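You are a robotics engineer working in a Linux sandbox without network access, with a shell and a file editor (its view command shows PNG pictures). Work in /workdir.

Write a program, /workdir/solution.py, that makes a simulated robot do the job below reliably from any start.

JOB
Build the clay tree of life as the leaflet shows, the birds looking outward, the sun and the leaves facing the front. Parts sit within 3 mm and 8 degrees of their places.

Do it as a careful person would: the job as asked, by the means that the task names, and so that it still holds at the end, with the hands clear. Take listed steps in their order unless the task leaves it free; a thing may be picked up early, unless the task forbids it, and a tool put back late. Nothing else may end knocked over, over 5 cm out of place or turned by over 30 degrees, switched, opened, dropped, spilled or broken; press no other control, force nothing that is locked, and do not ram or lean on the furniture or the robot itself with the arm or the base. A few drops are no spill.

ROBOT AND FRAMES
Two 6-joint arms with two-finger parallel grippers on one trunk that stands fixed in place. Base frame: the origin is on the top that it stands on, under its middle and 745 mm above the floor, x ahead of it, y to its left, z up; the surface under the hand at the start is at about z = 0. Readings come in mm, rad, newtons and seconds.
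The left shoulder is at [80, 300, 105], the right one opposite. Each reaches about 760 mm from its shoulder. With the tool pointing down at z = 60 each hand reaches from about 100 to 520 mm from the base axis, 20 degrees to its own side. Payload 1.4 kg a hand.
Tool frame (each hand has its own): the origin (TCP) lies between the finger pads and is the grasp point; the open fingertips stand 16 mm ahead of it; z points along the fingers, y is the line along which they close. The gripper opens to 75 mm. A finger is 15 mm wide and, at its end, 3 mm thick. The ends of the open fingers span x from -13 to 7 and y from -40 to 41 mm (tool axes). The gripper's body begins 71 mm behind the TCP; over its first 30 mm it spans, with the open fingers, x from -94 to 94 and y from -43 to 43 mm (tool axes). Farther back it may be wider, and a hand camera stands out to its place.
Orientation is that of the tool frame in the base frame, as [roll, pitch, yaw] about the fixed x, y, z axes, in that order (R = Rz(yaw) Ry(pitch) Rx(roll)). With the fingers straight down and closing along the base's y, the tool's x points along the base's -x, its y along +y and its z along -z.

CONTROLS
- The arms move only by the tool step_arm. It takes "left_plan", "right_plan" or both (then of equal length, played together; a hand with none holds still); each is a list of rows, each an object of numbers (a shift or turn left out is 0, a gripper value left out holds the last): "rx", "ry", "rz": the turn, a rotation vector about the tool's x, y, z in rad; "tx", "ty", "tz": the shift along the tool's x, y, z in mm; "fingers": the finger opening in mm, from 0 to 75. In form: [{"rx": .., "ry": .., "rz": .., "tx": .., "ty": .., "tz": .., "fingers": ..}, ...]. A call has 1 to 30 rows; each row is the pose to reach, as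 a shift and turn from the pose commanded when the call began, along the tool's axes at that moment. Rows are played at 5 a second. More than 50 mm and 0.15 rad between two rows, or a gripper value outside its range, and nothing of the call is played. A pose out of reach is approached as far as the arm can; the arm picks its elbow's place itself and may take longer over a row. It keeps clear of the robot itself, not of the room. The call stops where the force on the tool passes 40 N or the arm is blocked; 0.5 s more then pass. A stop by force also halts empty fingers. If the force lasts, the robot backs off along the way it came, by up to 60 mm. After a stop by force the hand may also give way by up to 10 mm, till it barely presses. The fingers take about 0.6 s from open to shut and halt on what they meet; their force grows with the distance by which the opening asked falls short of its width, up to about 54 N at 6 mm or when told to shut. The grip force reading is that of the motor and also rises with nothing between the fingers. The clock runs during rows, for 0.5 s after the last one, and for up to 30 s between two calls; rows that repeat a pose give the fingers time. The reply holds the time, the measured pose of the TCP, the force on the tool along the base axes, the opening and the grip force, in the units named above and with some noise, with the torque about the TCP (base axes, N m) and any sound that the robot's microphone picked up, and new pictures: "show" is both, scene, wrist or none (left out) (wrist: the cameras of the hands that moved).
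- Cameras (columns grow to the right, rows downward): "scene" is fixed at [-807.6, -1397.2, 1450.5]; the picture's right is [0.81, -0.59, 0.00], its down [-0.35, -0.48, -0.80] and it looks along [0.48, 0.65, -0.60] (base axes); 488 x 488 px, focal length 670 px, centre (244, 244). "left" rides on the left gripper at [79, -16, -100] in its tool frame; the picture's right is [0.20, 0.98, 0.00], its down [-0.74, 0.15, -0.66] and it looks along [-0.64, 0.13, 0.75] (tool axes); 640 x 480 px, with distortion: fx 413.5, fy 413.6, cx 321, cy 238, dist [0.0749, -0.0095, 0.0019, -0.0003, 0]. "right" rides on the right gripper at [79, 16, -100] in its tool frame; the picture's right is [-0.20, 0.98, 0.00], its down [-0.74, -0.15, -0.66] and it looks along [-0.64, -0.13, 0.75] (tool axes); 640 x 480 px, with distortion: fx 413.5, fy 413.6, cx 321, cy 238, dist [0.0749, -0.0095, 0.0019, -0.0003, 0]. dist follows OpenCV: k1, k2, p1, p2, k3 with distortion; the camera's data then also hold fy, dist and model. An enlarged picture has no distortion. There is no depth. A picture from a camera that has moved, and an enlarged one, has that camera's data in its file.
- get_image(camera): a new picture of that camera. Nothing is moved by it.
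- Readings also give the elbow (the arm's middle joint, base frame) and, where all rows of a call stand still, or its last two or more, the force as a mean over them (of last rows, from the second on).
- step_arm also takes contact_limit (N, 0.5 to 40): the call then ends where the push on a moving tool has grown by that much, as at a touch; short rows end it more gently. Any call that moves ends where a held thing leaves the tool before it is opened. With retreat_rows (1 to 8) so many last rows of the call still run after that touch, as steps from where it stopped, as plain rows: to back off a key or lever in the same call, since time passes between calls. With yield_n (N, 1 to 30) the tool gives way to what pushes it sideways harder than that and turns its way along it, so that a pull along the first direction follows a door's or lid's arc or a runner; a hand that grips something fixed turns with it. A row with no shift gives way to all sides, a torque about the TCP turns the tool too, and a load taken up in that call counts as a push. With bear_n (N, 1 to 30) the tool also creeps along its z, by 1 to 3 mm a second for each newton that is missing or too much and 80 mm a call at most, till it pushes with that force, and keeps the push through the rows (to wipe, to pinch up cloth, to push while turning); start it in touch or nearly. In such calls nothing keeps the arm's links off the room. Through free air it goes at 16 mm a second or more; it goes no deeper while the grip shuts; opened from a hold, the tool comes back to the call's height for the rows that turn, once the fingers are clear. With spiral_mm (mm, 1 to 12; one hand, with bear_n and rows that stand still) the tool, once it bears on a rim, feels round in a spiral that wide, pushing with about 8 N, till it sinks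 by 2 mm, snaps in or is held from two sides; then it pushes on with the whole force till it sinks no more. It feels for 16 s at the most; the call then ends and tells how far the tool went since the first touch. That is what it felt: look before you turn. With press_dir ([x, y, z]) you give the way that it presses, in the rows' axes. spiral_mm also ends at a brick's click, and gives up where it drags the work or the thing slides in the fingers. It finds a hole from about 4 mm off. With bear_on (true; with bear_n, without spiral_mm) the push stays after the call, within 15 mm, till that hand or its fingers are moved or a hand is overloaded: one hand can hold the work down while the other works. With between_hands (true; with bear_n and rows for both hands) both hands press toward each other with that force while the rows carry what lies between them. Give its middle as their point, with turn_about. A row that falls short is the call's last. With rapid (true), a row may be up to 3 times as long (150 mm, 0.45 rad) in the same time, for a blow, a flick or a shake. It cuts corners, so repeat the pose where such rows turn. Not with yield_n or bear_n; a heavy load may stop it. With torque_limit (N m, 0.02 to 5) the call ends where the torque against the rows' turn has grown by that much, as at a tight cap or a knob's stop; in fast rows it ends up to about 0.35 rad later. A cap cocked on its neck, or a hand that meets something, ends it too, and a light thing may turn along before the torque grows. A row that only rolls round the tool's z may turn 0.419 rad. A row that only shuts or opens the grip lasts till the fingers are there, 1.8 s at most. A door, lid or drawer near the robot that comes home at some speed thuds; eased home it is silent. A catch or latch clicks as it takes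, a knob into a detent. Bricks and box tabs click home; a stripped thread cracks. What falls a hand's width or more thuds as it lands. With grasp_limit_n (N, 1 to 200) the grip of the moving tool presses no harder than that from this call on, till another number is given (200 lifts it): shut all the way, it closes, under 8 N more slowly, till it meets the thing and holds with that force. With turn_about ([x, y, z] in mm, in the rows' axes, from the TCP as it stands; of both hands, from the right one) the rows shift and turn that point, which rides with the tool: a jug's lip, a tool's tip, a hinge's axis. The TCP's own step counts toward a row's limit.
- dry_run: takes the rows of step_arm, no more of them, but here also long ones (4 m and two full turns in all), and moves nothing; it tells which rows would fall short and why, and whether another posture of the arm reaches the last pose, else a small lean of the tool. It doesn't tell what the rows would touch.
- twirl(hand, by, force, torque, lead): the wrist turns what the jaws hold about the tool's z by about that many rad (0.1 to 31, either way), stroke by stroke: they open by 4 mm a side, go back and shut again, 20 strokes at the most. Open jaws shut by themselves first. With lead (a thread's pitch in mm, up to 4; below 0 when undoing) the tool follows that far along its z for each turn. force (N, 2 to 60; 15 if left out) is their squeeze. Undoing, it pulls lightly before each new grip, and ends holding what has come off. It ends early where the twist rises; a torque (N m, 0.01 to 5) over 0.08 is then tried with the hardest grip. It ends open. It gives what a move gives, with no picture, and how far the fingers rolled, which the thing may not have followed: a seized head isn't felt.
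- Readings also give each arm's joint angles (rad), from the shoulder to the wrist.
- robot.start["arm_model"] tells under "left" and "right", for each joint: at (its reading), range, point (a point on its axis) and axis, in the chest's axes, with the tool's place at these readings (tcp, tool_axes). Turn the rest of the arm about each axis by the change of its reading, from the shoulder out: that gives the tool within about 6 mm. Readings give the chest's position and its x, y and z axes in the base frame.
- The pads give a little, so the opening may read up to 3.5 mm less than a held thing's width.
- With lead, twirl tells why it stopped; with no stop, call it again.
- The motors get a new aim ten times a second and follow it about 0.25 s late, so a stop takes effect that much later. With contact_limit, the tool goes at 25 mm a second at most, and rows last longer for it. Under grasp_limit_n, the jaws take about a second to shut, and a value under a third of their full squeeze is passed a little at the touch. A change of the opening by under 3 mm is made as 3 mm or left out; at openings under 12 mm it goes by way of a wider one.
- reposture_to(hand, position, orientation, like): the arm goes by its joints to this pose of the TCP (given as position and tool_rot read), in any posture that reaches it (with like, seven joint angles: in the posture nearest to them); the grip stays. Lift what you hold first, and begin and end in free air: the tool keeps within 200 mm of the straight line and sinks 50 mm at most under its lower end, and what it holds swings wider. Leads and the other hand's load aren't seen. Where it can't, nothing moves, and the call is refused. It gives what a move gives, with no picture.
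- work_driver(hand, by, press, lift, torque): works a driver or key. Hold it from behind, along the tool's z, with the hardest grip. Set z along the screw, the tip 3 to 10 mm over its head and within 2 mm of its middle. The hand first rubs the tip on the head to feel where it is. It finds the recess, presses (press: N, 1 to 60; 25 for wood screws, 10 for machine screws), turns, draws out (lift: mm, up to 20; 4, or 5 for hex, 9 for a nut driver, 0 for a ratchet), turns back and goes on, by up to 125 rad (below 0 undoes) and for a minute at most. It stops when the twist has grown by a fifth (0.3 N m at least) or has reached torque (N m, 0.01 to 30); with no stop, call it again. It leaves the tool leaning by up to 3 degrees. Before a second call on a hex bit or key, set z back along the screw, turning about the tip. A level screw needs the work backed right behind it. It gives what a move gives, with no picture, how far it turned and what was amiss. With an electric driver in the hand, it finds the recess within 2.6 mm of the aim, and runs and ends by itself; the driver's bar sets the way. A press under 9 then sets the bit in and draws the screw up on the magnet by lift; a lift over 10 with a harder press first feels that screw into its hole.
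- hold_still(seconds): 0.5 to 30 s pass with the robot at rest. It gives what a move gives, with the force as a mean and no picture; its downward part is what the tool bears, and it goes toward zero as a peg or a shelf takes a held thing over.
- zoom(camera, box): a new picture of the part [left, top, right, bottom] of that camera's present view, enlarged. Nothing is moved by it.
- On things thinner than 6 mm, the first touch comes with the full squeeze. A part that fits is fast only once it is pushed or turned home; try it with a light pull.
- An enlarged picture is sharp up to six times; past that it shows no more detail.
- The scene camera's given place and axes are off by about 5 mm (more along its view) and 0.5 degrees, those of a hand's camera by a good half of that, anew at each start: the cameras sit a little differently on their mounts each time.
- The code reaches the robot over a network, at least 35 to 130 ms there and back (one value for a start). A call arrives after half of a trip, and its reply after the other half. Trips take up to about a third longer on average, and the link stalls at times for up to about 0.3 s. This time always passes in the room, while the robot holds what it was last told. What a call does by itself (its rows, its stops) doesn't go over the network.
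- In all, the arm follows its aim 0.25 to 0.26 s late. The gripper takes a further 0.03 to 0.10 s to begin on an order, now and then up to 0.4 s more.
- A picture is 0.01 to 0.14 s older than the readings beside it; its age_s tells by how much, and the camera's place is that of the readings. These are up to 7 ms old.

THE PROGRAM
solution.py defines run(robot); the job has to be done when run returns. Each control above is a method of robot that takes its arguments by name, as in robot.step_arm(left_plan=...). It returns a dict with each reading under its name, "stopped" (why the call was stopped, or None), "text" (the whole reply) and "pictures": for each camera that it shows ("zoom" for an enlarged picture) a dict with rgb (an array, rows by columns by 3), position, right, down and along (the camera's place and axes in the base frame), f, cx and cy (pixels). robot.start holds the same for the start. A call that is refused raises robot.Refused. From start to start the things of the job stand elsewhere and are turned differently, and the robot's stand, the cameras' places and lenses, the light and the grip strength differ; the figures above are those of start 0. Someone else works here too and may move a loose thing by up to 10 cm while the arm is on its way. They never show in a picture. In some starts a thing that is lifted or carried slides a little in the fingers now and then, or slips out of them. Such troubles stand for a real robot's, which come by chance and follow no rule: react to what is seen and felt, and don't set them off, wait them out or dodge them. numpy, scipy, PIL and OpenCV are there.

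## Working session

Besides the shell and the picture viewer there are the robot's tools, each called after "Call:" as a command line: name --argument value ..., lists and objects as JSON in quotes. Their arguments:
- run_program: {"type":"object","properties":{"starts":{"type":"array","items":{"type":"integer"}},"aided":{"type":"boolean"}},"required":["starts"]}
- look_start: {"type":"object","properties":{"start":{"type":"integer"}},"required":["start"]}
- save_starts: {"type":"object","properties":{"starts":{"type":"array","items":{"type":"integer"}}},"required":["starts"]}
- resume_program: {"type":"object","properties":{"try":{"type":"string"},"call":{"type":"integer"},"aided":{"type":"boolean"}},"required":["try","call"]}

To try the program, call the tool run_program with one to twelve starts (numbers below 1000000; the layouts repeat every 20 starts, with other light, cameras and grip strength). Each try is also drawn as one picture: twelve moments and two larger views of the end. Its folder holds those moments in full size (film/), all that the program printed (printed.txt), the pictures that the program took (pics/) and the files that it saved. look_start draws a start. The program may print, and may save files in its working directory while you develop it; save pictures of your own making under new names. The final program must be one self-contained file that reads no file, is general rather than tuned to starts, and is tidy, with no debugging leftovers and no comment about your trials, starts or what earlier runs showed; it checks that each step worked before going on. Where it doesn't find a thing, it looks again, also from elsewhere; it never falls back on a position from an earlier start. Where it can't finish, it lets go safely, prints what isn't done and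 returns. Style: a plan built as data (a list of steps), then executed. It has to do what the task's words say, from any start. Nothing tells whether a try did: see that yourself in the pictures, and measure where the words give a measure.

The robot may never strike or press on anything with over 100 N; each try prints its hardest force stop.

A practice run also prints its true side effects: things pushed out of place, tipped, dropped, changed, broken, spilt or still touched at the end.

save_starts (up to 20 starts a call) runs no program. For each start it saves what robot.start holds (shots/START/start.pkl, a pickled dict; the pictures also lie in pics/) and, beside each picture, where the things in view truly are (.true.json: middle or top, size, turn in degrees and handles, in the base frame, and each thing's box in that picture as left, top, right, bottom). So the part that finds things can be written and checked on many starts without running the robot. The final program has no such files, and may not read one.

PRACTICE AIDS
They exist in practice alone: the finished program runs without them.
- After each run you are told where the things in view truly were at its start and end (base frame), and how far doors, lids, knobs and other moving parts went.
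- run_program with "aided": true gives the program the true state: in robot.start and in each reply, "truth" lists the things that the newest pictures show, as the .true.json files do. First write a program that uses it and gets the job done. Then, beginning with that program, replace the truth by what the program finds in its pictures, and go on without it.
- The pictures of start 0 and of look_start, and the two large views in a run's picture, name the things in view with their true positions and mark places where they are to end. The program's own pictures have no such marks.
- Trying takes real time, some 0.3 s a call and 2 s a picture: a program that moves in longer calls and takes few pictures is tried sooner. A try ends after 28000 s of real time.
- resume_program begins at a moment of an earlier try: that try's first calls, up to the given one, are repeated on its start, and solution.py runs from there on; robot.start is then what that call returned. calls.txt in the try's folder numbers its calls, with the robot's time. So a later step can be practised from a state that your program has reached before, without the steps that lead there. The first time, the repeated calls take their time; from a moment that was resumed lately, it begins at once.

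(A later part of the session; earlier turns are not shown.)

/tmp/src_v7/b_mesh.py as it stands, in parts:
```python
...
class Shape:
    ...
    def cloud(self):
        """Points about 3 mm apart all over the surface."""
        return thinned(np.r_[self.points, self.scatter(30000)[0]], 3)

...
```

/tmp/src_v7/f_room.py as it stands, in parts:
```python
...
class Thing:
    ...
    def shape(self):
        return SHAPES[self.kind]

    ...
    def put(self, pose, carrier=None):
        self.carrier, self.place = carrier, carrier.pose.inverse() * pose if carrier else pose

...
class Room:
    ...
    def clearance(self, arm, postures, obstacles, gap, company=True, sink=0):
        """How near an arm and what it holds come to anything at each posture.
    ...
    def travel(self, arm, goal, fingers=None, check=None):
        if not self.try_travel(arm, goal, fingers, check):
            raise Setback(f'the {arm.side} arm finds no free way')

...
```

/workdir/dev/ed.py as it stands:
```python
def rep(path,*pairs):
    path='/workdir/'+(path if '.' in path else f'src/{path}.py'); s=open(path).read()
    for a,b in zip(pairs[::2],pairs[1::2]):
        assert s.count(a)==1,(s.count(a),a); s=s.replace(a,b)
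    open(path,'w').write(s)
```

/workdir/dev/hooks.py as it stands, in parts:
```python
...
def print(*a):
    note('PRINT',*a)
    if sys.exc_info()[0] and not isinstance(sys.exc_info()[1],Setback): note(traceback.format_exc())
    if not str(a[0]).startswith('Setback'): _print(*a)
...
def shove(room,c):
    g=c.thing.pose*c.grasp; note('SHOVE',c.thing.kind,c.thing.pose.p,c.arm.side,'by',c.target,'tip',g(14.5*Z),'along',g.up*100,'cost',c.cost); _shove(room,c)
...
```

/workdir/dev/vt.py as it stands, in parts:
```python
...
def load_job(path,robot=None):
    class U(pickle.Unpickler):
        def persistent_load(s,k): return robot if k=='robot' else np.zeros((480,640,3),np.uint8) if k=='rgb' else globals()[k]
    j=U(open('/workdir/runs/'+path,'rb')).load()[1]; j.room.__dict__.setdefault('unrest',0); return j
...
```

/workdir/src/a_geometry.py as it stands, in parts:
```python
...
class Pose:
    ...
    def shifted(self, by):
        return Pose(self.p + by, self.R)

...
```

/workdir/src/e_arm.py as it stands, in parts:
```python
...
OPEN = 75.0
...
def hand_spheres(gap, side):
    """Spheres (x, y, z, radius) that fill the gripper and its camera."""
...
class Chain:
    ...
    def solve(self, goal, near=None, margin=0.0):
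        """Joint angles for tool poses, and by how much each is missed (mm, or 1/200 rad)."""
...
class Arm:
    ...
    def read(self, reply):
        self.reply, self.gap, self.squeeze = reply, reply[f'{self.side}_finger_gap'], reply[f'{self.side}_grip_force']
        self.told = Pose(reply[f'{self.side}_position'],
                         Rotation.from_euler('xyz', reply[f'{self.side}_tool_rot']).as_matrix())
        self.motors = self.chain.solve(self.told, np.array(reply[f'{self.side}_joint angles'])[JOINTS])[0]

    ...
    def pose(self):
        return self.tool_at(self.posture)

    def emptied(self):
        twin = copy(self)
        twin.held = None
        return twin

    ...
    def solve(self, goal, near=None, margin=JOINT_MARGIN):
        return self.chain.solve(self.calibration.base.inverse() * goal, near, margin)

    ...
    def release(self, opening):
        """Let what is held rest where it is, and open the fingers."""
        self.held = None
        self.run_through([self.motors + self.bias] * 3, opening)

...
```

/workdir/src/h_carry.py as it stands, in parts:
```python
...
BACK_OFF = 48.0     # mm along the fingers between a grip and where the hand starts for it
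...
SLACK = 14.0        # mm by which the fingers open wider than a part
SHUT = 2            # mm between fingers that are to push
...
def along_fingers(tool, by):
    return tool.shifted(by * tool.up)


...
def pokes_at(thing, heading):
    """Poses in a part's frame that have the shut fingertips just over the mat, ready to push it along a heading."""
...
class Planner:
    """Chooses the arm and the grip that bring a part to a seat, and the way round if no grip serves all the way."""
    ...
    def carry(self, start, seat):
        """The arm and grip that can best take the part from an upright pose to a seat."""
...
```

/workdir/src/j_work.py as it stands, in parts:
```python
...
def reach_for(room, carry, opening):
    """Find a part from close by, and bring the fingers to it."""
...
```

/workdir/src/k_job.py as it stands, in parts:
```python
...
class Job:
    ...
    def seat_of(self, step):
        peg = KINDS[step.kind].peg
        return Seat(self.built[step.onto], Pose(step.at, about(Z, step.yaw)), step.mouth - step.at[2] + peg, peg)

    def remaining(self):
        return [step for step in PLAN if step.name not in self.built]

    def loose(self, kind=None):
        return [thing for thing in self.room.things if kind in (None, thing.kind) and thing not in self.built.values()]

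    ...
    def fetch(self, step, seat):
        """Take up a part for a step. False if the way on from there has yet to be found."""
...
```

```bash
cd /workdir; cat src/f_room.py; sed -n 1,140p src/e_arm.py
```

```text
# --------------------------------------------------------------------------- what is where, and ways round it

CLUTTER = 115.0     # mm to which things beside the work may reach
UPWARD = np.array([0, -2.4, -.6, 0, 0, 0]) * 1e-3     # rad for each joint that raise a hand by about 1 mm
MAST = 65.0         # mm round the robot's middle, and behind it, that its mast takes up


def arm_spheres(arm, postures, gap):
    """Centres (postures x spheres x 3) and radii of spheres that fill an arm; its base and upper arm come first."""
    tool, pivots, _ = arm.chain.forward(postures)
    weights = np.vstack([np.linspace(np.eye(6)[a], np.eye(6)[a + 1], n, endpoint=False)
                         for a, n in ((0, 2), (1, 6), (2, 6), (3, 2), (4, 1))])
    hand = hand_spheres(round(gap), arm.sign)
    if arm.held:
        hand = np.r_[hand, np.insert(arm.held.place(thinned(arm.held.shape.cloud, 9)), 3, 1, axis=1)]
    centres = np.concatenate([weights @ pivots, tool(hand[:, :3])], 1)
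    return arm.calibration.base(centres), np.r_[[55] * 2, [42] * 6, [38] * 6, [42] * 3, hand[:, 3]]


class Thing:
    """A part, a rack or the trunk. Its place counts from its carrier: another thing, a hand, or else the mat."""

    def __init__(self, kind, place):
        self.kind, self.place, self.carrier, self.seat = kind, place, None, None

    @property
    def shape(self):
        return SHAPES[self.kind]

    @property
    def pose(self):
        return self.carrier.pose * self.place if self.carrier else self.place

    def put(self, pose, carrier=None):
        self.carrier, self.place = carrier, carrier.pose.inverse() * pose if carrier else pose

    def nudge(self, step):
        self.put(self.pose.nudged(step, self.pose.p), self.carrier)

    @property
    def cloud(self):
        return self.pose(self.shape.cloud)

    def box(self, margin):
        """The corners of a box round it."""
        return self.pose(list(product(*zip(self.shape.points.min(0) - margin, self.shape.points.max(0) + margin))))


def with_carriers(body):
    return [body] + with_carriers(body.carrier) if body else []


class Room:
    """The things on the mat and round it, and the arms among them."""

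    def __init__(self, arms):
        self.arms, self.things, self.racks, self.mat = arms, [], [], Thing('mat', Pose())
        self.floor = 175.0                            # the hands stay this high while the things' places are unknown
        self.area = np.array([[0, -500], [420, 500]])  # round it the leaflet leans and other things may stand
        self.spots = []                               # points all over the mat
        self.unrest = 0                               # grows with setbacks, so that the same way isn't tried again
        self.chance = np.random.default_rng(0)

    def other(self, arm):
        return self.arms[arm is self.arms[0]]

    def obstacles(self, *without):
        standing = [t.cloud for t in self.things + self.racks if {*without, *self.arms}.isdisjoint(with_carriers(t))]
        return cKDTree(np.vstack(standing + [-1e3 * Z]), balanced_tree=False)

    def screens(self, *without):
        """Everything that may hide something from a camera, as (shape, pose)."""
        hands = [(hand_shape(round(arm.gap), arm.sign), arm.pose) for arm in self.arms if arm not in without]
        return hands + [(t.shape, t.pose) for t in self.things + self.racks if t not in without]

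    def clearance(self, arm, postures, obstacles, gap, company=True, sink=0):
        """How near an arm and what it holds come to anything at each posture.

        Without company the other arm doesn't count, and the mat counts as lower by sink.
        """
        postures = np.atleast_2d(postures)
        if len(postures) > 60:
            return np.concatenate([self.clearance(arm, some, obstacles, gap, company, sink)
                                   for some in np.array_split(postures, 2)])
        centres, radii = arm_spheres(arm, postures, gap)
        own = length(centres[:, 17:, None] - centres[:, None, :6]) - radii[17:, None] - radii[:6]
        free = own.min((1, 2)) - 15
        if company:
            other = self.other(arm)
            theirs, their_radii = arm_spheres(other, other.posture[None], other.gap)
            apart = (cdist(centres.reshape(-1, 3), theirs[0]) - their_radii).min(1).reshape(len(postures), -1)
            free = np.minimum(free, (apart - radii).min(1) - 25)
        centres, radii = centres[:, 5:], radii[5:]
        near = obstacles.query(centres, distance_upper_bound=110)[0]
        x, y, z = np.moveaxis(centres, -1, 0)
        behind = .4 * z - .92 * (x - self.area[1, 0])
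        beside = np.maximum(np.minimum(y - self.area[0, 1], self.area[1, 1] - y), z - CLUTTER)
        near[:, 3:] = np.min([near, z - self.floor + sink, behind, beside, np.hypot(x.clip(0), y) - MAST], 0)[:, 3:]
        return np.minimum(free, (near - radii).min(1))

    def way(self, arm, goal, gap, company=True):
        """Postures that lead to a goal well clear of everything, or None."""
        ends, obstacles = np.array([arm.posture, goal]), self.obstacles()
        tightest, places = self.clearance(arm, ends, obstacles, gap, company) - 2, arm.tool_at(ends).p

        def free(a, b):
            """Near an end there may be as little room as there, and from there on it must grow."""
            postures = arm.between(a, b, 12)
            need = (tightest + np.where(tightest < 0, max(growth, .6), growth) * cdist(arm.tool_at(postures).p, places)).min(1)
            return all((self.clearance(arm, postures[k::2], obstacles, gap, company) > np.minimum(need[k::2], wide)).all()
                       for k in range(min(len(postures), 2)))

        if tightest[1] < -2:
            return None
        for wide, growth, tries in ((25, .4, 60), (22, .15, 120), (15, .05, 200)):
            route = self.connect(arm, ends, free, tries)
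            if route:
                return np.vstack([arm.between(a, b) for a, b in zip(route, route[1:])])

    def connect(self, arm, ends, free, tries):
        """Grow routes from both ends, mostly upward, till two of them can be joined: the corners of that route."""
        routes = [[ends[0]]], [[ends[1]]]
        if free(*ends):
            return list(ends)
        for k in range(tries):
            own, others = routes[k % 2], routes[1 - k % 2]
            route = own[self.chance.integers(len(own)) if k % 6 > 3 else 0]
            lift, stray = ((30, 70, 130, 200)[k // 2], 0) if k < 8 else self.chance.uniform(0, [120, .3])
            corner = route[-1] + lift * UPWARD + stray * self.chance.normal(0, 1, 6)
            corner += stray * self.chance.uniform(0, 2, 6) * (others[0][0] - corner)
            corner = np.clip(corner, arm.chain.low + JOINT_MARGIN, arm.chain.high - JOINT_MARGIN)
            if free(route[-1], corner):
                own.append(route + [corner])
                for other in sorted(others, key=lambda other: np.abs(other[-1] - corner).max())[:4]:
                    if free(corner, other[-1]):
                        return (own[-1] + other[::-1])[::1 - 2 * (k % 2)]

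    def try_travel(self, arm, goal, fingers=OPEN, check=None):
        """Take an arm to a posture, if need be after getting the other one out of its way. False if no way is free.

        check is called before the last stretch.
        """
        if fingers and fingers < arm.gap - 3:
            arm.set_fingers(fingers)
        gap = max(arm.gap, fingers or 0)
        way = self.way(arm, goal, gap)
        if way is None and self.way(arm, goal, gap, company=False) is not None:
            self.park(self.other(arm))
            way = self.way(arm, goal, gap)
        if way is None:
            return False
        last = np.argmax(length(arm.tool_at(way).p - arm.tool_at(goal).p) < 140)
        if check and last > 2:
            arm.sweep(way[:last], fingers)
            way = way[last:]
            check()
        arm.sweep(way, fingers)
        return True

    def travel(self, arm, goal, fingers=None, check=None):
        if not self.try_travel(arm, goal, fingers, check):
            raise Setback(f'the {arm.side} arm finds no free way')

    def park(self, arm):
        """Fold an arm up high on its own side."""
        obstacles = self.obstacles()
        for swing, lean in product((.25, .6, 0, -.3), (-.35, -.6)):
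            goal = np.array([swing * arm.sign * arm.chain.axes[0, 2], lean, 1.55, 1.25, np.pi / 2, 0])
            way = self.way(arm, goal, arm.gap) if self.clearance(arm, goal, obstacles, OPEN)[0] > 25 else None
            if way is not None:
                return arm.sweep(way)
        raise Setback(f'the {arm.side} arm cannot be put out of the way')

    def tour(self, arm, spots, need, count):
        """Take a camera to high places, each chosen to show the spots that most need it; need is used up."""
        postures = self.chance.uniform([-.6, -.7, .8, 1.0, 1.0, -1.9], [1.2, .7, 2.0, 1.46, 2.14, 1.9], (2500, 6))
        postures[:, 0] *= -arm.sign * arm.chain.axes[0, 2]
        postures = postures[arm.tool_at(postures).p[:, 2] > 190]
        postures = postures[self.clearance(arm, postures, self.obstacles(), OPEN) > 22]
        cameras = arm.tool_at(postures) * arm.calibration.mount
        local = cameras.inverse()(spots)
        column, row = (local[..., k] / np.maximum(local[..., 2], 1) for k in (0, 1))
        free = (row > -.52) & (np.abs(column) < np.interp(row, (-.24, -.05, .3, .31), (.7, .2, .2, -1)))
        worth = free * np.minimum((330 / length(local)) ** 2 * cameras.p[:, 2:] / length(local), .7)
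        for _ in range(count):
            k = np.argmax(worth @ need * (1 - .06 * np.abs(postures - arm.posture).max(1)))
            if self.try_travel(arm, postures[k]):
                need *= 1 - worth[k]
                yield arm.look()
            worth[k] = 0

    def view(self, arm, target, distances, cost, avoid):
        """Take a hand's camera to where it sees a point best; cost rates the lines of sight. False if none will do.

        avoid lists postures of the other arm that must stay free; the first must not block the view.
        """
        yaw, pitch, roll, row, distance = combinations(range(-180, 180, 15), range(-10, 60, 10), (-25, 0, 25),
                                                       (-.45, -.2, .05), distances)
        turns, mount = hand_turn(yaw, pitch, roll), arm.calibration.mount
        sight = rotated(turns @ mount.R, unit(np.outer(row, Y) + Z)) * distance[:, None]
        postures, miss = arm.solve(Pose(target - sight - turns @ mount.p, turns))
        rating = cost(sight) + np.abs(roll) / 100 + .3 * np.abs(postures - arm.posture).max(1)
        obstacles, other = self.obstacles(), self.other(arm)
        theirs, their_radii = arm_spheres(other.emptied(), np.array(avoid), other.gap)

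        def fits(k):
            line = target - np.outer(np.arange(35, distance[k] - 40, 5), unit(sight[k]))
            centres, radii = arm_spheres(arm, postures[k][None], OPEN)
            return (obstacles.query(line)[0].min() > 7 and (cdist(line, theirs[0]) - their_radii).min() > 7
                    and self.clearance(arm, postures[k], obstacles, OPEN, company=False)[0] > 20
                    and all((cdist(centres[0], some) - their_radii - radii[:, None]).min() > 55 for some in theirs))

        places = filter(fits, [k for k in np.argsort(rating) if miss[k] < 1][:800])
        return any(self.try_travel(arm, postures[k]) for k in islice(places, 6))


# --------------------------------------------------------------------------- the arms

JOINTS = [0, 1, 3, 4, 5, 6]                                   # the third reading is of a fixed joint
FRICTION = np.array([6.5, 3.5, 17.5, 13, 11.5, 12]) * 1e-3    # rad by which each joint trails its command,
LOAD_FRICTION = np.array([0, 2.1, 0, 0, 0, 0]) * 1e-3         # and more for each N m that it bears
BACKLASH = np.array([1.5, .5, .2, .3, .8, .4]) * 1e-3         # rad by which each link trails its motor
SAG = np.array([0, 1.2, 1, 10, 10, 0]) * 1e-3                 # rad by which each link gives to 1 N m
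DROOP = np.array([0, 3, 4.5, 11, 12, 0]) * 1e-10              # rad for each mm^3 of clay held and mm of its lever
LINK_DOUBT = np.diag([.6, .6, .5, .002, .002, .002]) ** 2     # what no reading tells of a camera's pose, mm and rad
MASSES = np.array([1.4, 1.0, .45, .4, .8])
JOINT_MARGIN = .06
OPEN = 75.0
SHORTFALLS = 'out of reach', "would meet the robot's body"


class Setback(Exception):
    """A step went wrong in a way that a new attempt may mend."""


def hand_turn(yaw, pitch, roll=0):
    """The tool pointing down, then leaning by pitch with its fingertips toward yaw, and sideways by roll."""
    return about(Z, yaw) @ about(-Y, pitch) @ about(X, roll + 0 * yaw) @ np.diag([-1., 1, -1])


# A finger's sections: the place along the tool's z, where it begins and ends along x, and its thickness.
FINGER = np.array([(-60, -94, 7, 23), (-47, -94, 7, 20), (-33, -50, 7, 14.9), (-15, -29.2, 7, 7.2), (1, -18.2, 7, 4),
                   (15.5, -5.3, 5.4, 2.9)])


@cache
def hand_shape(gap, side):
    """The gripper as a camera sees it."""
    def finger(sign):
        rings = [[(x, sign * (gap / 2 + y), z) for x, y in [(front, 0), (front, thick), (back, thick), (back, 0)][::sign]]
                 for z, back, front, thick in FINGER]
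        return skin([[np.mean(rings[0], 0)] * 4] + rings + [[np.mean(rings[-1], 0)] * 4], 'dark')

    rails, faces, paint = block('dark', [(0, 0, 0, -84), (52, 45, 0, -84), (52, 45, 0, -58), (0, 0, 0, -58)])
    return Shape(finger(1), finger(-1), (rails - 43 * X, faces, paint),
                 lathe('dark', 8, [(0, -240), (34, -240), (34, -84), (0, -84)], -44 * X),
                 knob('dark', (88, -18 * side, -110), 19))


@cache
def hand_spheres(gap, side):
    """Spheres (x, y, z, radius) that fill the gripper and its camera."""
    spheres = []
    for z in (14.5, 10.5, 6, 1, -5, -12, -20, -29, -39, -51):
        back, front, thick = (np.interp(z, FINGER[:, 0], column) for column in FINGER.T[1:])
        row = np.linspace(back + thick / 2, front - thick / 2, int((front - back) / max(thick, 5)) + 2)
        spheres += [(x, sign * (gap + thick) / 2, z, thick / 2) for x in row for sign in (1, -1)]
    spheres += [(x, y, -71, 13) for x in (-84, -64, -44, -24, -4) for y in (-34, -17, 0, 17, 34)]
    spheres += [(-44, 0, z, 30) for z in (-100, -125, -150)] + [(-80, 0, -95, 18), (86, -17 * side, -108, 20)]
    spheres += [(x, -side * (x + 44) / 7.6, -114, 7) for x in (-5, 10, 25, 40, 55)]
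    return np.array(spheres)


class Chain:
    """An arm's kinematics as the robot tells them, for many postures at once."""

    def __init__(self, model, chest):
        self.rest = np.array(model['at'])[JOINTS]
        self.low, self.high = np.array(model['range'])[JOINTS].T
        self.pivots = chest(np.array(model['point'])[JOINTS])
        self.axes = unit(np.array(model['axis'])[JOINTS]) @ chest.R.T
        self.tool = chest * Pose.from_axes(model['tcp'], model['tool_axes'])
        self.cross = np.cross(np.eye(3), self.axes[:, None])

    def forward(self, q):
        """The tool's pose, and a point on each joint's axis with that axis."""
        change = (np.asarray(q) - self.rest)[..., None, None]
        turns = np.eye(3) + np.sin(change) * self.cross + (1 - np.cos(change)) * (self.cross @ self.cross)
        link, pivots, axes = Pose(np.zeros(np.shape(q)[:-1] + (3,))), [], []
        for j, (pivot, axis) in enumerate(zip(self.pivots, self.axes)):
            link = link * Pose(pivot - turns[..., j, :, :] @ pivot, turns[..., j, :, :])
            pivots.append(link.p + link.R @ pivot)
            axes.append(link.R @ axis)
        return link * self.tool, np.stack(pivots, -2), np.stack(axes, -2)

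    def load(self, q):
        """The torque of the arm's own weight at each joint, N m."""
        tool, pivots, axes = self.forward(q)
        centres = np.concatenate([(pivots[..., 1:4, :] + pivots[..., 2:5, :]) / 2, pivots[..., 4:5, :],
                                  tool([-30, 0, -110])[..., None, :]], -2)
        borne = np.triu(np.ones((6, 5)), -1) * MASSES
        moment = borne @ centres - borne.sum(1)[:, None] * pivots
        return 9.81e-3 * (np.cross(moment, -Z) * axes).sum(-1)

    def solve(self, goal, near=None, margin=0.0):
        """Joint angles for tool poses, and by how much each is missed (mm, or 1/200 rad)."""
        if near is None:
            towards = goal.p - 130 * goal.up - self.pivots[0]
            swing = np.arctan2(towards[..., 1], towards[..., 0])
            twist = np.arctan2(-goal.R[..., 0, 1], goal.R[..., 1, 1])
            near = self.rest + np.multiply.outer(swing, np.eye(6)[0] * self.axes[0, 2]) + np.multiply.outer(
                wrap(twist - swing, 2 * np.pi), np.eye(6)[5] * self.axes[5, 2])
        q = np.clip(near + 0 * goal.p[..., :1], self.low + margin, self.high - margin)
        for damping in (900, 400, 100, 25, 25, 9, 9, 4, 4, 1, 1, 1, 1, 1):
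            tool, pivots, axes = self.forward(q)
            error = np.concatenate([goal.p - tool.p, 200 * turn_vector(goal.R @ tool.R.swapaxes(-1, -2))], -1)
            if length(error).max() < .002:
                break
            slopes = np.concatenate([np.cross(axes, tool.p[..., None, :] - pivots), 200 * axes], -1)
            normal = slopes @ slopes.swapaxes(-1, -2) + damping * np.eye(6)
            step = np.linalg.solve(normal, slopes @ error[..., None])[..., 0]
            step /= np.maximum(np.abs(step).max(-1, keepdims=True) / .5, 1)
            q = np.clip(q + step, self.low + margin, self.high - margin)
        return q, length(error)


class Calibration:
    """Where links and hand camera truly are, in the frame of the mat's grid, for given motor angles."""

    SPREAD = np.r_[[.03] * 6, [.4] * 3, [.006] * 3, [.001, .0005, .001, .003, .003, .001], [15] * 3, .02, .02, .5]

    def __init__(self, chain, mount):
        self.chain, self.told_mount, self.seen_mount, self.samples = chain, mount, mount, []
        self.use(np.zeros(len(self.SPREAD)))

    def use(self, values):
        self.values = values
        self.offsets, shift, twist, sag, place, lean = np.split(values * self.SPREAD, [6, 9, 12, 18, 21])
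        self.sag = SAG + sag
        self.mount = Pose(shift, turn(twist)) * self.seen_mount
        self.base = Pose(place).turned(turn(lean), self.chain.tool.p)

    def links(self, motors, play):
        return motors + self.offsets + self.sag * self.chain.load(motors) - BACKLASH * play

    def motors(self, links, play):
        return links - self.offsets - self.sag * self.chain.load(links - self.offsets) + BACKLASH * play

    def camera(self, motors, play):
        return self.base * self.chain.forward(self.links(motors, play))[0] * self.mount

    def errors(self, samples=None):
        """How each view of the grid differs from what the arm tells, less whole squares: at the camera, at the mat."""
        motors, play, views = zip(*samples or self.samples)
        camera = self.camera(np.array(motors), np.array(play))
        shift = [view.camera.p for view in views] - camera.p
```

```bash
cd /workdir; sed -n 140,365p src/e_arm.py; cat dev/vt.py; cat dev/build.sh dev/py dev/go.sh
```

```text
        shift = [view.camera.p for view in views] - camera.p
        twist = turn_vector([view.camera.R for view in views] @ camera.R.swapaxes(-1, -2))
        below = (shift + np.cross(twist, [view.reach for view in views]))[:, :2]
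        return np.c_[shift[:, :2] + wrap(below, GRID) - below, shift[:, 2], twist], wrap(below, GRID)

    def camera_by_grid(self, motors, play, view):
        """A camera's pose as the arm tells it, bettered by its view of the grid where that agrees."""
        camera = self.camera(motors, play)
        if view:
            (step,), (below,) = self.errors([(motors, play, view)])
            if length(below) < 4:
                return camera.nudged(LINK_DOUBT @ np.linalg.solve(LINK_DOUBT + view.doubt, step), camera.p)
        return camera

    def fit(self, untied=0):
        """Fit the arm to the views of the grid, leaving out the x and y of the untied ones."""
        doubts = [view.doubt for *_, view in self.samples] + LINK_DOUBT
        whiten = np.linalg.inv(np.linalg.cholesky(doubts + np.multiply.outer(untied, np.diag([1e6, 1e6, 0, 0, 0, 0]))))

        def misfit(values):
            self.use(values)
            return np.r_[rotated(whiten, self.errors()[0]).ravel(), values]

        self.use(least_squares(misfit, self.values, loss='soft_l1', max_nfev=12).x)

    def slide(self, by):
        self.use(self.values + np.r_[np.zeros(18), by, np.zeros(4)] / self.SPREAD)

    def find_mount(self, pictures, side):
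        """Where the camera sits on the hand, from where the open fingertips show in its pictures."""
        pictures = [Picture(p.rgb, p.focal, p.centre, self.told_mount) for p in pictures]
        fingers = Fit(pictures, hand_shape(OPEN, side), Pose(), (3, 3, 3, .2, .2, .2), search=9, focus=(np.zeros(3), 50))
        self.seen_mount = fingers.pose.inverse() * self.told_mount

    def first_fit(self):
        """The grid tells places only to within a square: fit heights and turns first, then tie in view after view."""
        untied = np.ones(len(self.samples))
        self.fit(untied)
        self.slide(self.errors()[1][np.argmin([np.trace(view.doubt) for *_, view in self.samples])])
        while untied.any():
            untied[np.where(untied, length(self.errors()[1]), np.inf).argmin()] = 0
            self.fit(untied)


class Arm:
    """One arm with its gripper and camera. Postures are true link angles, poses are in the mat's frame."""

    def __init__(self, robot, side):
        self.robot, self.side, self.sign, start = robot, side, 1 if side == 'left' else -1, robot.start
        self.chain = Chain(start['arm_model'][side], Pose.from_axes(start['chest position'], start['chest axes']))
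        self.motors, self.play, self.bias = self.chain.rest, np.zeros(6), np.zeros(6)
        self.read(start)
        self.command = self.told
        self.lens = start['pictures'][side]
        self.calibration = Calibration(self.chain, self.told.inverse() * camera_of(self.lens))
        self.held = self.carrier = None

    def read(self, reply):
        self.reply, self.gap, self.squeeze = reply, reply[f'{self.side}_finger_gap'], reply[f'{self.side}_grip_force']
        self.told = Pose(reply[f'{self.side}_position'],
                         Rotation.from_euler('xyz', reply[f'{self.side}_tool_rot']).as_matrix())
        self.motors = self.chain.solve(self.told, np.array(reply[f'{self.side}_joint angles'])[JOINTS])[0]

    @property
    def posture(self):
        return self.calibration.links(self.motors, self.play)

    @property
    def pose(self):
        return self.tool_at(self.posture)

    def emptied(self):
        twin = copy(self)
        twin.held = None
        return twin

    def tool_at(self, posture):
        return self.calibration.base * self.chain.forward(posture)[0]

    @property
    def camera(self):
        return self.pose * self.calibration.mount

    def nudge(self, step):
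        """Correct where the hand is by what its camera shows close by."""
        self.calibration.base = self.calibration.base.nudged(step, self.pose.p)

    def forget_nudges(self):
        self.calibration.use(self.calibration.values)

    def solve(self, goal, near=None, margin=JOINT_MARGIN):
        return self.chain.solve(self.calibration.base.inverse() * goal, near, margin)

    def between(self, a, b, spacing=22):
        """Postures from a to b, by default a brisk row apart."""
        path = self.tool_at(np.linspace(a, b, 5))
        count = max(length(np.diff(path.p, axis=0)).sum() / spacing, 275 * np.abs(b - a).max() / spacing, 1)
        return np.linspace(a, b, int(np.ceil(count)) + 1)[1:]

    def anchor(self):
        """Command a pose outright, so that later rows count from a pose that is known."""
        self.command = self.told
        self.read(self.robot.reposture_to(
            hand=self.side, position=self.command.p.tolist(), like=list(self.reply[f'{self.side}_joint angles']),
            orientation=Rotation.from_matrix(self.command.R).as_euler('xyz').tolist()))

    def send(self, poses, fingers=None, **options):
        """One call of rows to poses in the robot's own frame."""
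        steps = self.command.inverse() * poses
        rows = [dict(zip(('tx', 'ty', 'tz', 'rx', 'ry', 'rz'), row))
                for row in np.c_[steps.p, turn_vector(steps.R)].tolist()]
        if fingers is not None:
            rows = [dict(row, fingers=float(fingers)) for row in rows]
        self.read(self.robot.step_arm(**{f'{self.side}_plan': rows}, **options))
        self.command = poses[-1]
        trouble = self.reply['stopped'] or next((words for words in SHORTFALLS if words in self.reply['text']), None)
        if trouble:
            self.anchor()
            raise Setback(f'the {self.side} arm stopped: {trouble}')

    def run_through(self, commands, fingers=None):
        """Command motor angles row by row, with more rows where a step would be too long."""
        commands = np.vstack([self.chain.solve(self.command, self.motors)[0], commands])
        commands = np.clip(commands, self.chain.low + .003, self.chain.high - .003)
        poses = self.chain.forward(commands)[0]
        parts = np.ceil(np.maximum(length(np.diff(poses.p, axis=0)) / 46, poses[:-1].angle_to(poses[1:]) / 8) + 1e-9)
        rows = np.vstack([np.linspace(a, b, int(n) + 1)[1:] for a, b, n in zip(commands, commands[1:], parts)])
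        for chunk in np.array_split(rows, -(-len(rows) // 30)):
            self.send(self.chain.forward(chunk)[0], fingers)

    def friction(self):
        return FRICTION + LOAD_FRICTION * np.abs(self.chain.load(self.motors))

    def trim(self, postures):
        """What to add to the motors' aims: what was learnt of their errors, and a lead against the load in the hand."""
        if not self.held:
            return self.bias
        tool, pivots, axes = self.chain.forward(postures)
        levers = (np.cross(tool.p[..., None, :] - pivots, -Z) * axes).sum(-1)
        return self.bias - DROOP * self.held.shape.volume * levers

    def plays_along(self, postures):
        """Which side of its backlash each joint is on at each of some postures, passed one after the other."""
        plays, last = [self.play], self.posture
        for posture in postures:
            moved = np.abs(posture - last) > 6e-4
            plays.append(np.where(moved, np.sign(posture - last), plays[-1]))
            last = np.where(moved, posture, last)
        return np.array(plays[1:])

    def sweep(self, postures, fingers=None):
        """A brisk move through postures, the commands leading by what friction will hold back."""
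        plays = self.plays_along(postures)
        aims = self.calibration.motors(postures, plays) + self.trim(postures)
        lead = plays * self.friction()
        self.run_through(np.vstack([aims + lead, aims[-1] + lead[-1], aims[-1] + lead[-1], aims[-1]]), fingers)
        self.play = plays[-1]

    def inch(self, goal, pace=2.5, learn=True):
        """A slow straight move in small surges, which keep the joints from sticking; returns how far it is off."""
        start = self.pose
        count = int(np.ceil(max(length(goal.p - start.p), 2 * start.angle_to(goal)) / (4 * pace) + 1e-9))
        postures, miss = self.solve(start.towards(goal, np.arange(1, count + 1) / count), self.posture, 0)
        if miss.max() > 5:
            raise Setback(f'the {self.side} arm cannot reach that far')
        plays = self.plays_along(postures)
        aims = self.calibration.motors(postures, plays)
        surge = np.where(plays == 0, 1, plays) * self.friction()
        line = aims + self.trim(postures)
        beats = [(aim, push * 1.25) for aim, push in zip(line, surge)] + [(line[-1], surge[-1] * k) for k in (1.25, 1.1)]
        self.run_through([aim + sign * push for aim, push in beats for sign in (1, 1, -1, -1)] + [line[-1]])
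        self.play = plays[-1]
        if learn:
            self.bias = np.clip(self.bias + .45 * (aims[-1] - self.motors), -.04, .04)
        return self.pose.p - goal.p

    def edge_toward(self, goal):
        """Move straight to the pose nearest to a goal that the arm reaches."""
        self.inch(self.tool_at(self.solve(goal, self.posture, .03)[0]), 3.5, learn=False)

    def settle(self, goal, within, tries=3):
        """Go straight to a pose, and try again while it is missed by more than within (mm, or x, y, z).

        False if something is in the way; what was learnt against that is forgotten.
        """
        bias, before = self.bias, np.inf
        for _ in range(tries):
            off = self.inch(goal)
            if length(off / within) < 1:
                break
            if length(off) > max(5, 4 * length(off - before)):
                self.bias = bias
                return False
            before = off
        return True

    def set_fingers(self, opening, **options):
        self.send(Pose([self.command.p] * 3, [self.command.R] * 3), opening, **options)

    def release(self, opening):
        """Let what is held rest where it is, and open the fingers."""
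        self.held = None
        self.run_through([self.motors + self.bias] * 3, opening)

    def placed(self, data):
        """A picture of this hand's camera, at the camera's true place."""
        told = camera_of(data) * self.calibration.told_mount.inverse()
        self.motors = self.chain.solve(told, self.motors)[0]
        picture = Picture.of(data, self.calibration.camera(self.motors, self.play))
        picture.hands = [(hand_shape(round(self.gap), self.sign), self.calibration.mount.inverse())]
        return picture

    def look(self):
        return self.placed(self.robot.get_image(camera=self.side)['pictures'][self.side])

    def look_at(self, points, most=4.0):
        """An enlarged picture of the part of the view that holds some points."""
        lens, size = self.lens, np.array(self.lens['rgb'].shape[1::-1])
        local = self.camera.inverse()(points)
        uv = [lens['cx'], lens['cy']] + lens['f'] * local[:, :2] / np.maximum(local[:, 2:], 1)
        span = size * np.clip((np.ptp(uv, axis=0) / size).max(), 1 / most, .98)
        corner = np.clip((uv.min(0) + uv.max(0) - span) / 2, 0, size - span)
        box = np.r_[corner, corner + span].astype(int).tolist()
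        return self.placed(self.robot.zoom(camera=self.side, box=box)['pictures']['zoom'])


# dev helpers: load src, draw fits
import glob,pickle,sys,time
from PIL import Image
for _f in sorted(glob.glob('/workdir/src/[a-y]_*.py')): exec(compile(open(_f).read(),_f,'exec'))
np.set_printoptions(precision=2,suppress=True,linewidth=190)
def views(run): return {v['i']:v for v in pickle.load(open(f'/tmp/views_{run}.pkl','rb'))}
def pic(v): return Picture(v['rgb'],(v['f'],v['fy']),(v['cx'],v['cy']),Pose(v['p'],v['R']))
def draw(p,things,others=(),label='',crop=True,size=370,flip=True,focus=None):
    im=np.ascontiguousarray(np.clip(p.rgb,0,255).astype(np.uint8)); os_=[Outline(p,s,T,others,focus or WHOLE,250) for s,T in things]
    uv=np.concatenate([o.uv for o in os_]) if os_ else np.zeros((0,2))
    lo,hi=np.zeros(2),p.size*1.
    if crop and len(uv): lo=np.maximum(uv.min(0)-20,0); hi=np.minimum(uv.max(0)+20,p.size)
    lo=lo.astype(int); hi=hi.astype(int); k=size/max(hi-lo) if crop else size/p.size[0]
    im=cv2.resize(im[lo[1]:hi[1],lo[0]:hi[0]],None,fx=k,fy=k,interpolation=cv2.INTER_CUBIC if k>1 else cv2.INTER_AREA)
    for o in os_:
        if not len(o.uv): continue
        off,sure=find_edges(p,o,2)
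        for u,e,s in zip((o.uv-lo)*k,off,sure):
            cv2.circle(im,(int(u[0]*16-8),int(u[1]*16-8)),12,(0,255,0) if abs(e)<1.2 and s>.1 else (255,255,0) if s>.1 else (255,0,255),-1,cv2.LINE_AA,4)
    if flip: im=np.ascontiguousarray(im[::-1,::-1])
    cv2.putText(im,label,(3,12),0,.42,(255,255,255),1); return im
def mont(ims,W=1500,out='/tmp/m.png'):
    x=y=h=0; M=np.zeros((8000,W,3),np.uint8)
    for i in ims:
        if x+i.shape[1]>W: x=0;y+=h;h=0
        M[y:y+i.shape[0],x:x+i.shape[1]]=i; x+=i.shape[1]+2; h=max(h,i.shape[0]+2)
    Image.fromarray(M[:y+h]).save(out)
TRUE=dict(left={'holder':(245,288,25),'pink flower':(245,346,25),'yellow flower':(245,404,25),'candle':(245,462,9),'leaf':(330,289,25),'bird':(330,347,25),'pear':(330,404,25),'bead':(330,462,9),'long bough':(460,315,9),'trunk':(330,95,9)},
 right={'holder':(330,-226,25),'pink flower':(330,-168,25),'yellow flower':(245,-168,25),'candle':(245,-342,9),'leaf':(245,-283,25),'bird':(245,-225,25),'apple':(330,-284,25),'sun':(330,-342,9),'short bough':(460,-260,9),'trunk':(330,95,9)})
import os,json
def runlog(run):
    L=pickle.load(open(f'/workdir/runs/{run}/log.pkl','rb')); P=[e for e in L if e['t']=='pic']
    F=sorted(glob.glob(f'/workdir/runs/{run}/pics/*.png'),key=lambda f:int(os.path.basename(f).split('_')[0]))
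    for e,f in zip(P,F[3:]): e['file']=f
    return L
def rgb_of(run,e):
    return np.array(Image.open(e['file']).convert('RGB'))
def picture(run,e): 
    p=Picture.of(dict(e['data'],rgb=rgb_of(run,e)),Pose(e['p'],e['R'])); p.call=e['call']; return p
def load_job(path,robot=None):
    class U(pickle.Unpickler):
        def persistent_load(s,k): return robot if k=='robot' else np.zeros((480,640,3),np.uint8) if k=='rgb' else globals()[k]
    j=U(open('/workdir/runs/'+path,'rb')).load()[1]; j.room.__dict__.setdefault('unrest',0); return j
class Refused(Exception): pass
#!/bin/sh
# build.sh [experiment.py] : with an experiment the dev hooks are added
cd /workdir
if [ -n "$1" ]; then cat src/*.py dev/hooks.py "$@" > solution.py; else cat src/*.py > solution.py; fi
python3 -m py_compile solution.py
#!/bin/sh
cd /workdir/dev; OMP_NUM_THREADS=1 PYTHONPATH=$PYTHONPATH:/workdir/dev exec python3 "$@"
#!/bin/sh
# go.sh LAST [RUN/state_N.pkl]
cd /workdir; echo "LAST=$1; RESUME='$2'" > /tmp/cfg.py; dev/build.sh /tmp/cfg.py ${X:-dev/x_go.py}
```

```bash
cd /workdir; cat > /tmp/a.py <<'EOF'
exec(open('/workdir/dev/vt.py').read())
for st in ('023_start108/state_c296.pkl','023_start114/state_c678.pkl'):
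    job=load_job(st); step=job.remaining()[0]; seat=job.seat_of(step); t=job.loose(step.kind)[0]; P=Planner(job.room,t,seat)
    print(st,t.kind,t.cloud.min(0),t.cloud.max(0), 'trunk', job.built['trunk'].pose.p)
    for h in (X,-X,Y,-Y):
      pokes=pokes_at(t,h); tools=t.pose*pokes
      for arm in job.room.arms:
        arm=arm.emptied()
        sp=hand_spheres(SHUT,arm.sign)
        k=np.flatnonzero((tools(sp[:,:3])[...,2]-sp[:,3]).min(1)>0); n1=len(k)
        at,miss=arm.solve(tools[k]); k=k[miss<.3]; at=at[miss<.3]; n2=len(k)
        if not n2: print(h,arm.side,len(pokes.p),n1,n2); continue
        lif,miss=arm.solve(tools[k].shifted(30*h),at); back,bm=arm.solve(along_fingers(tools[k],-BACK_OFF),at)
        ok=(miss<.3)&(bm<12)
        c0=job.room.clearance(arm,at,P.obstacles,SHUT,company=False,sink=12)
        c1=job.room.clearance(arm,at,P.obstacles,16,company=False,sink=12)
        c2=job.room.clearance(arm,lif,P.obstacles,SHUT,company=False,sink=12)
        c3=job.room.clearance(arm,back,P.obstacles,16,company=False,sink=12)
        c4=job.room.clearance(arm,at,P.obstacles,SHUT,company=False,sink=0)
        print(h,arm.side,len(pokes.p),n1,n2,ok.sum(),[round(float(c[ok].max()),1) for c in (c0,c1,c2,c3,c4) if ok.any()], np.minimum.reduce([c0,c2])[ok].max() if ok.any() else None)
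EOF
dev/py /tmp/a.py
```

```text
023_start108/state_c296.pkl leaf [338.14 177.23  -1.4 ] [376.15 213.    13.15] trunk [353.09  95.75  -0.  ]
[1. 0. 0.] left 216 198 104 93 [14.0, 10.8, 1.1, 36.9, 2.0] -5.8155618655606816
[1. 0. 0.] right 216 198 57 55 [14.0, 10.8, 7.9, 32.9, 2.0] 7.858721068217275
[-1. -0. -0.] left 230 213 107 91 [14.0, 9.9, 6.2, 38.3, 2.0] -2.126858603412325
[-1. -0. -0.] right 230 213 44 42 [5.9, 2.9, 1.3, 5.3, 2.0] -10.339049682375046
[0. 1. 0.] left 233 214 107 97 [3.5, 3.6, 3.4, 20.3, 2.0] 3.4214655852132694
[0. 1. 0.] right 233 214 65 54 [-1.1, -1.8, 6.1, 14.5, -1.1] -1.1131625020883869
[-0. -1. -0.] left 182 166 87 77 [0.5, 0.2, 11.6, 28.1, 0.5] -0.16766271302306812
[-0. -1. -0.] right 182 166 12 11 [-0.2, -0.2, 11.6, 26.3, -0.2] -0.1676627130227839
023_start114/state_c678.pkl bead [333.58 190.2    0.23] [375.62 232.24  40.78] trunk [352.78  95.67  -0.  ]
[1. 0. 0.] left 91 81 50 47 [14.0, 10.5, 14.0, 41.5, 2.0] 13.999999999999922
[1. 0. 0.] right 91 81 32 31 [14.0, 10.8, 14.0, 37.2, 2.0] 13.999999999890996
[-1. -0. -0.] left 92 82 23 11 [9.7, 9.7, -1.3, 22.8, 2.0] -1.3016499938313029
[-1. -0. -0.] right 92 82 6 6 [-0.1, -0.1, -9.9, 0.9, -0.1] -9.925019132056219
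[0. 1. 0.] left 93 82 29 27 [-6.6, -7.4, -3.0, 13.5, -6.6] -6.6471824497237995
[0. 1. 0.] right 93 82 50 46 [-0.6, -5.2, 8.5, 8.5, -0.6] -1.6867633439179563
[-0. -1. -0.] left 91 81 41 36 [0.5, 0.6, 3.8, 21.1, 0.5] 0.5450504063468156
[-0. -1. -0.] right 91 81 0
```

```bash
cd /workdir; grep -n "SLACK" src/*.py; python3 - <<'EOF'
import sys; sys.path.insert(0,'/workdir/dev')
from ed import rep
rep('h_carry', '''def lift_for(thing):''','''def opening_for(width):
    return SHUT if width == SHUT else min(width + SLACK, OPEN)


def lift_for(thing):''',
"[(back, share, min(width + SLACK, OPEN)) for","[(back, share, opening_for(width)) for")
rep('j_work', "def reach_for(room, carry, opening):","def reach_for(room, carry):",
"room.travel(arm, carry.start, opening)","room.travel(arm, carry.start, opening_for(carry.width))",
"reach_for(room, carry, SHUT)","reach_for(room, carry)",
"reach_for(room, carry, min(carry.width + SLACK, OPEN))","reach_for(room, carry)",
"leaving.arm.release(min(leaving.width + SLACK, OPEN))","leaving.arm.release(opening_for(leaving.width))",
"arm.release(min(self.carry.width + SLACK, OPEN))","arm.release(opening_for(self.carry.width))")
EOF
cat > /tmp/b.py <<'EOF'
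exec(open('/workdir/dev/vt.py').read())
for st in ('023_start108/state_c296.pkl','023_start114/state_c678.pkl'):
    job=load_job(st); step=job.remaining()[0]; seat=job.seat_of(step); t=job.loose(step.kind)[0]; P=Planner(job.room,t,seat)
    t0=time.time(); c=P.shove(); print(st,time.time()-t0,c.cost,c.arm and c.arm.side,c.target)
    if c.arm:
        tool=t.pose*c.grasp; print(tool.p,tool.up,tool.R[:,1], t.pose(t.shape.middle))
        t.put(t.pose.shifted(c.target)); t0=time.time(); c=Planner(job.room,t,seat).fetch(); print('then',time.time()-t0,c.cost,c.arm and c.arm.side)
EOF
dev/py /tmp/b.py
```

```text
src/h_carry.py:5:SLACK = 14.0        # mm by which the fingers open wider than a part
src/h_carry.py:194:        stations = [(back, share, min(width + SLACK, OPEN)) for share in (0, .3, .65, 1)]
src/h_carry.py:277:            spheres = hand_spheres(round(width + SLACK), arm.sign)
src/h_carry.py:280:        taker, giving_hand = self.room.other(hold.arm), hand(hold.arm, hold.grasp, hold.width - SLACK / 2)
src/h_carry.py:304:                arm_spheres(taker, np.array([taken[k], before[k]]), width + SLACK))]
src/j_work.py:52:    reach_for(room, carry, min(carry.width + SLACK, OPEN))
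src/j_work.py:81:        leaving.arm.release(min(leaving.width + SLACK, OPEN))
src/j_work.py:101:        arm.release(carry.width + 2 * SLACK)
src/j_work.py:205:        arm.release(min(self.carry.width + SLACK, OPEN))
src/k_job.py:167:                arm.release(min(arm.gap + SLACK, OPEN))
023_start108/state_c296.pkl 4.517112493515015 -2.564532781242021 right [30.  0.  0.]
[320.41 194.45  14.76] [ 0.81  0.2  -0.55] [-0.59  0.28 -0.76] [354.67 197.36   5.41]
then 8.870084524154663 109.96927207625339 left
023_start114/state_c678.pkl 3.355219602584839 -5.81294582750122 right [38.97 22.5   0.  ]
[319.46 194.79  14.76] [ 0.81  0.2  -0.55] [-0.59  0.28 -0.76] [354.6  211.22  20.5 ]
then 23.635204792022705 7.1147338027636815 left
```

```bash
cd /workdir; time dev/py sim.py 021_start56/state_0.pkl 2>&1 | tail -50; cat dev/x_go.py; ls runs | tail -15
```

```text
pear          [331. 385.  15.] left  yaw 95 pitch 35 w24 at[0, 0, 13] cost 6.9 tilt 0 watcher [-142. -214.  112.] angle 81 (6s)
apple         [ 331. -303.   16.] right yaw -73 pitch 35 w26 at[0, -1, 12] cost 7.7 tilt 1 watcher [-81. 244. 111.] angle 91 (4s)
long bough    [460. 295.   0.] left  yaw -75 pitch 45 w37 at[0, 1, 15] cost 5.2 tilt 0 watcher [-230. -115.  112.] angle 86 (3s)
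leaf          [331. 269.  17.] left  yaw -90 pitch 40 w8 at[0, 1, 24] cost 2.6 tilt 1 watcher [-203. -165.   99.] angle 103 (2s)
leaf          [ 246. -303.   18.] right yaw 91 pitch 10 w8 at[0, -1, 25] cost 10.8 tilt 0 STOP peg rack [ 246. -303.] tilt 0 watcher [-101.  305.  139.] angle 38 (6s)
leaf          [ 246. -303.   16.] right yaw -90 pitch 25 w8 at[0, -1, 25] cost 3.9 tilt 0 watcher [-230.  115.  111.] angle 86 (1s)
pink flower   [246. 327.  17.] left  yaw -75 pitch 25 w33 at[0, -1, 16] cost 1.9 tilt 0 watcher [-208. -158.  100.] angle 96 (3s)
pink flower   [ 331. -187.   18.] right yaw 105 pitch 25 w33 at[0, 1, 16] cost 1.7 tilt 0 watcher [-230.  115.  111.] angle 96 (5s)
holder        [246. 269.  16.] left  yaw -60 pitch 25 w24 at[-1, 2, 23] cost 1.3 tilt 0 watcher [-192. -170.  112.] angle 77 (5s)
holder        [ 331. -245.   16.] right yaw 74 pitch 25 w24 at[0, -2, 23] cost 1.8 tilt 0 watcher [-192.  171.  111.] angle 86 (4s)
bead          [331. 444.  -1.] left  yaw 106 pitch 35 w40 at[-1, 3, 15] cost 5.3 tilt 0 watcher [   5. -265.   92.] angle 75 (2s)
short bough   [ 461. -279.   -0.] right yaw 50 pitch 30 w37 at[-1, -1, 15] cost 8.1 tilt 0 watcher [-192.  171.  111.] angle 72 (3s)
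sun           [ 331. -361.   -0.] right yaw 91 pitch 5 w14 at[0, -1, 42] cost 10.5 tilt 0 STOP mat [246. -92.] tilt 0 (11s)
sun           [246. -92.   0.] left  yaw -90 pitch 40 w14 at[0, -2, 43] cost 2.8 tilt 0 watcher [-230. -115.  112.] angle 91 (2s)
yellow flower [246. 386.  16.] left  yaw 75 pitch 30 w33 at[0, 2, 16] cost 4.0 tilt 0 watcher [-192. -170.  112.] angle 89 (3s)
yellow flower [ 246. -188.   18.] right yaw 105 pitch 30 w33 at[0, 2, 16] cost 3.1 tilt 1 watcher [-230.  115.  111.] angle 89 (3s)
bird          [331. 327.  17.] left  yaw 95 pitch 28 w21 at[0, 0, 16] cost 5.4 tilt 1 watcher [-204. -231.  167.] angle 92 (4s)
bird          [ 246. -245.   18.] left  yaw -90 pitch 35 w21 at[0, 0, 16] cost 3.0 tilt 0 watcher [-230. -115.  112.] angle 92 (3s)
candle        [246. 444.  -1.] left  yaw 1 pitch 40 w14 at[4, 0, 41] cost 3.7 tilt 0 watcher [-192. -170.  112.] angle 80 (3s)
candle        [ 246. -362.   -1.] right yaw -72 pitch 40 w14 at[2, -4, 41] cost 4.1 tilt 0 watcher [-192.  171.  111.] angle 101 (3s)
[((60, 0), 2), ((60, 2), 21), ((60, 3), 19), ((60, 4), 22), ((60, 5), 3), ((120, 4), 1), ((120, 7), 1)] 19.9 [1387]
def run(robot):
    robot=Counting(robot)
    try:
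        job=load_state('/workdir/runs/'+RESUME,robot) if RESUME else Job(robot)
        if LAST<18: Job.remaining=lambda s:[t for t in PLAN[:LAST] if t.name not in s.built]; Job.inspect=lambda s:0
        job.room.__dict__.setdefault('unrest',0)
        if 'tamper' in globals(): tamper(job,robot)
        job.troubles=Setback,robot.Refused,ValueError,LookupError
        ok=job.run()
        print('ok' if ok else 'GAVE UP','left to do:',[s.name for s in job.remaining()])
    except Exception: note(traceback.format_exc()); _print(traceback.format_exc()[-400:])
    flush()
022_start5
022_start6
022_start7
023_start108
023_start109
023_start110
023_start111
023_start112
023_start113
023_start114
023_start115
023_start116
023_start117
023_start118
023_start119
real	1m18.332s
user	1m17.932s
sys	0m0.384s
```

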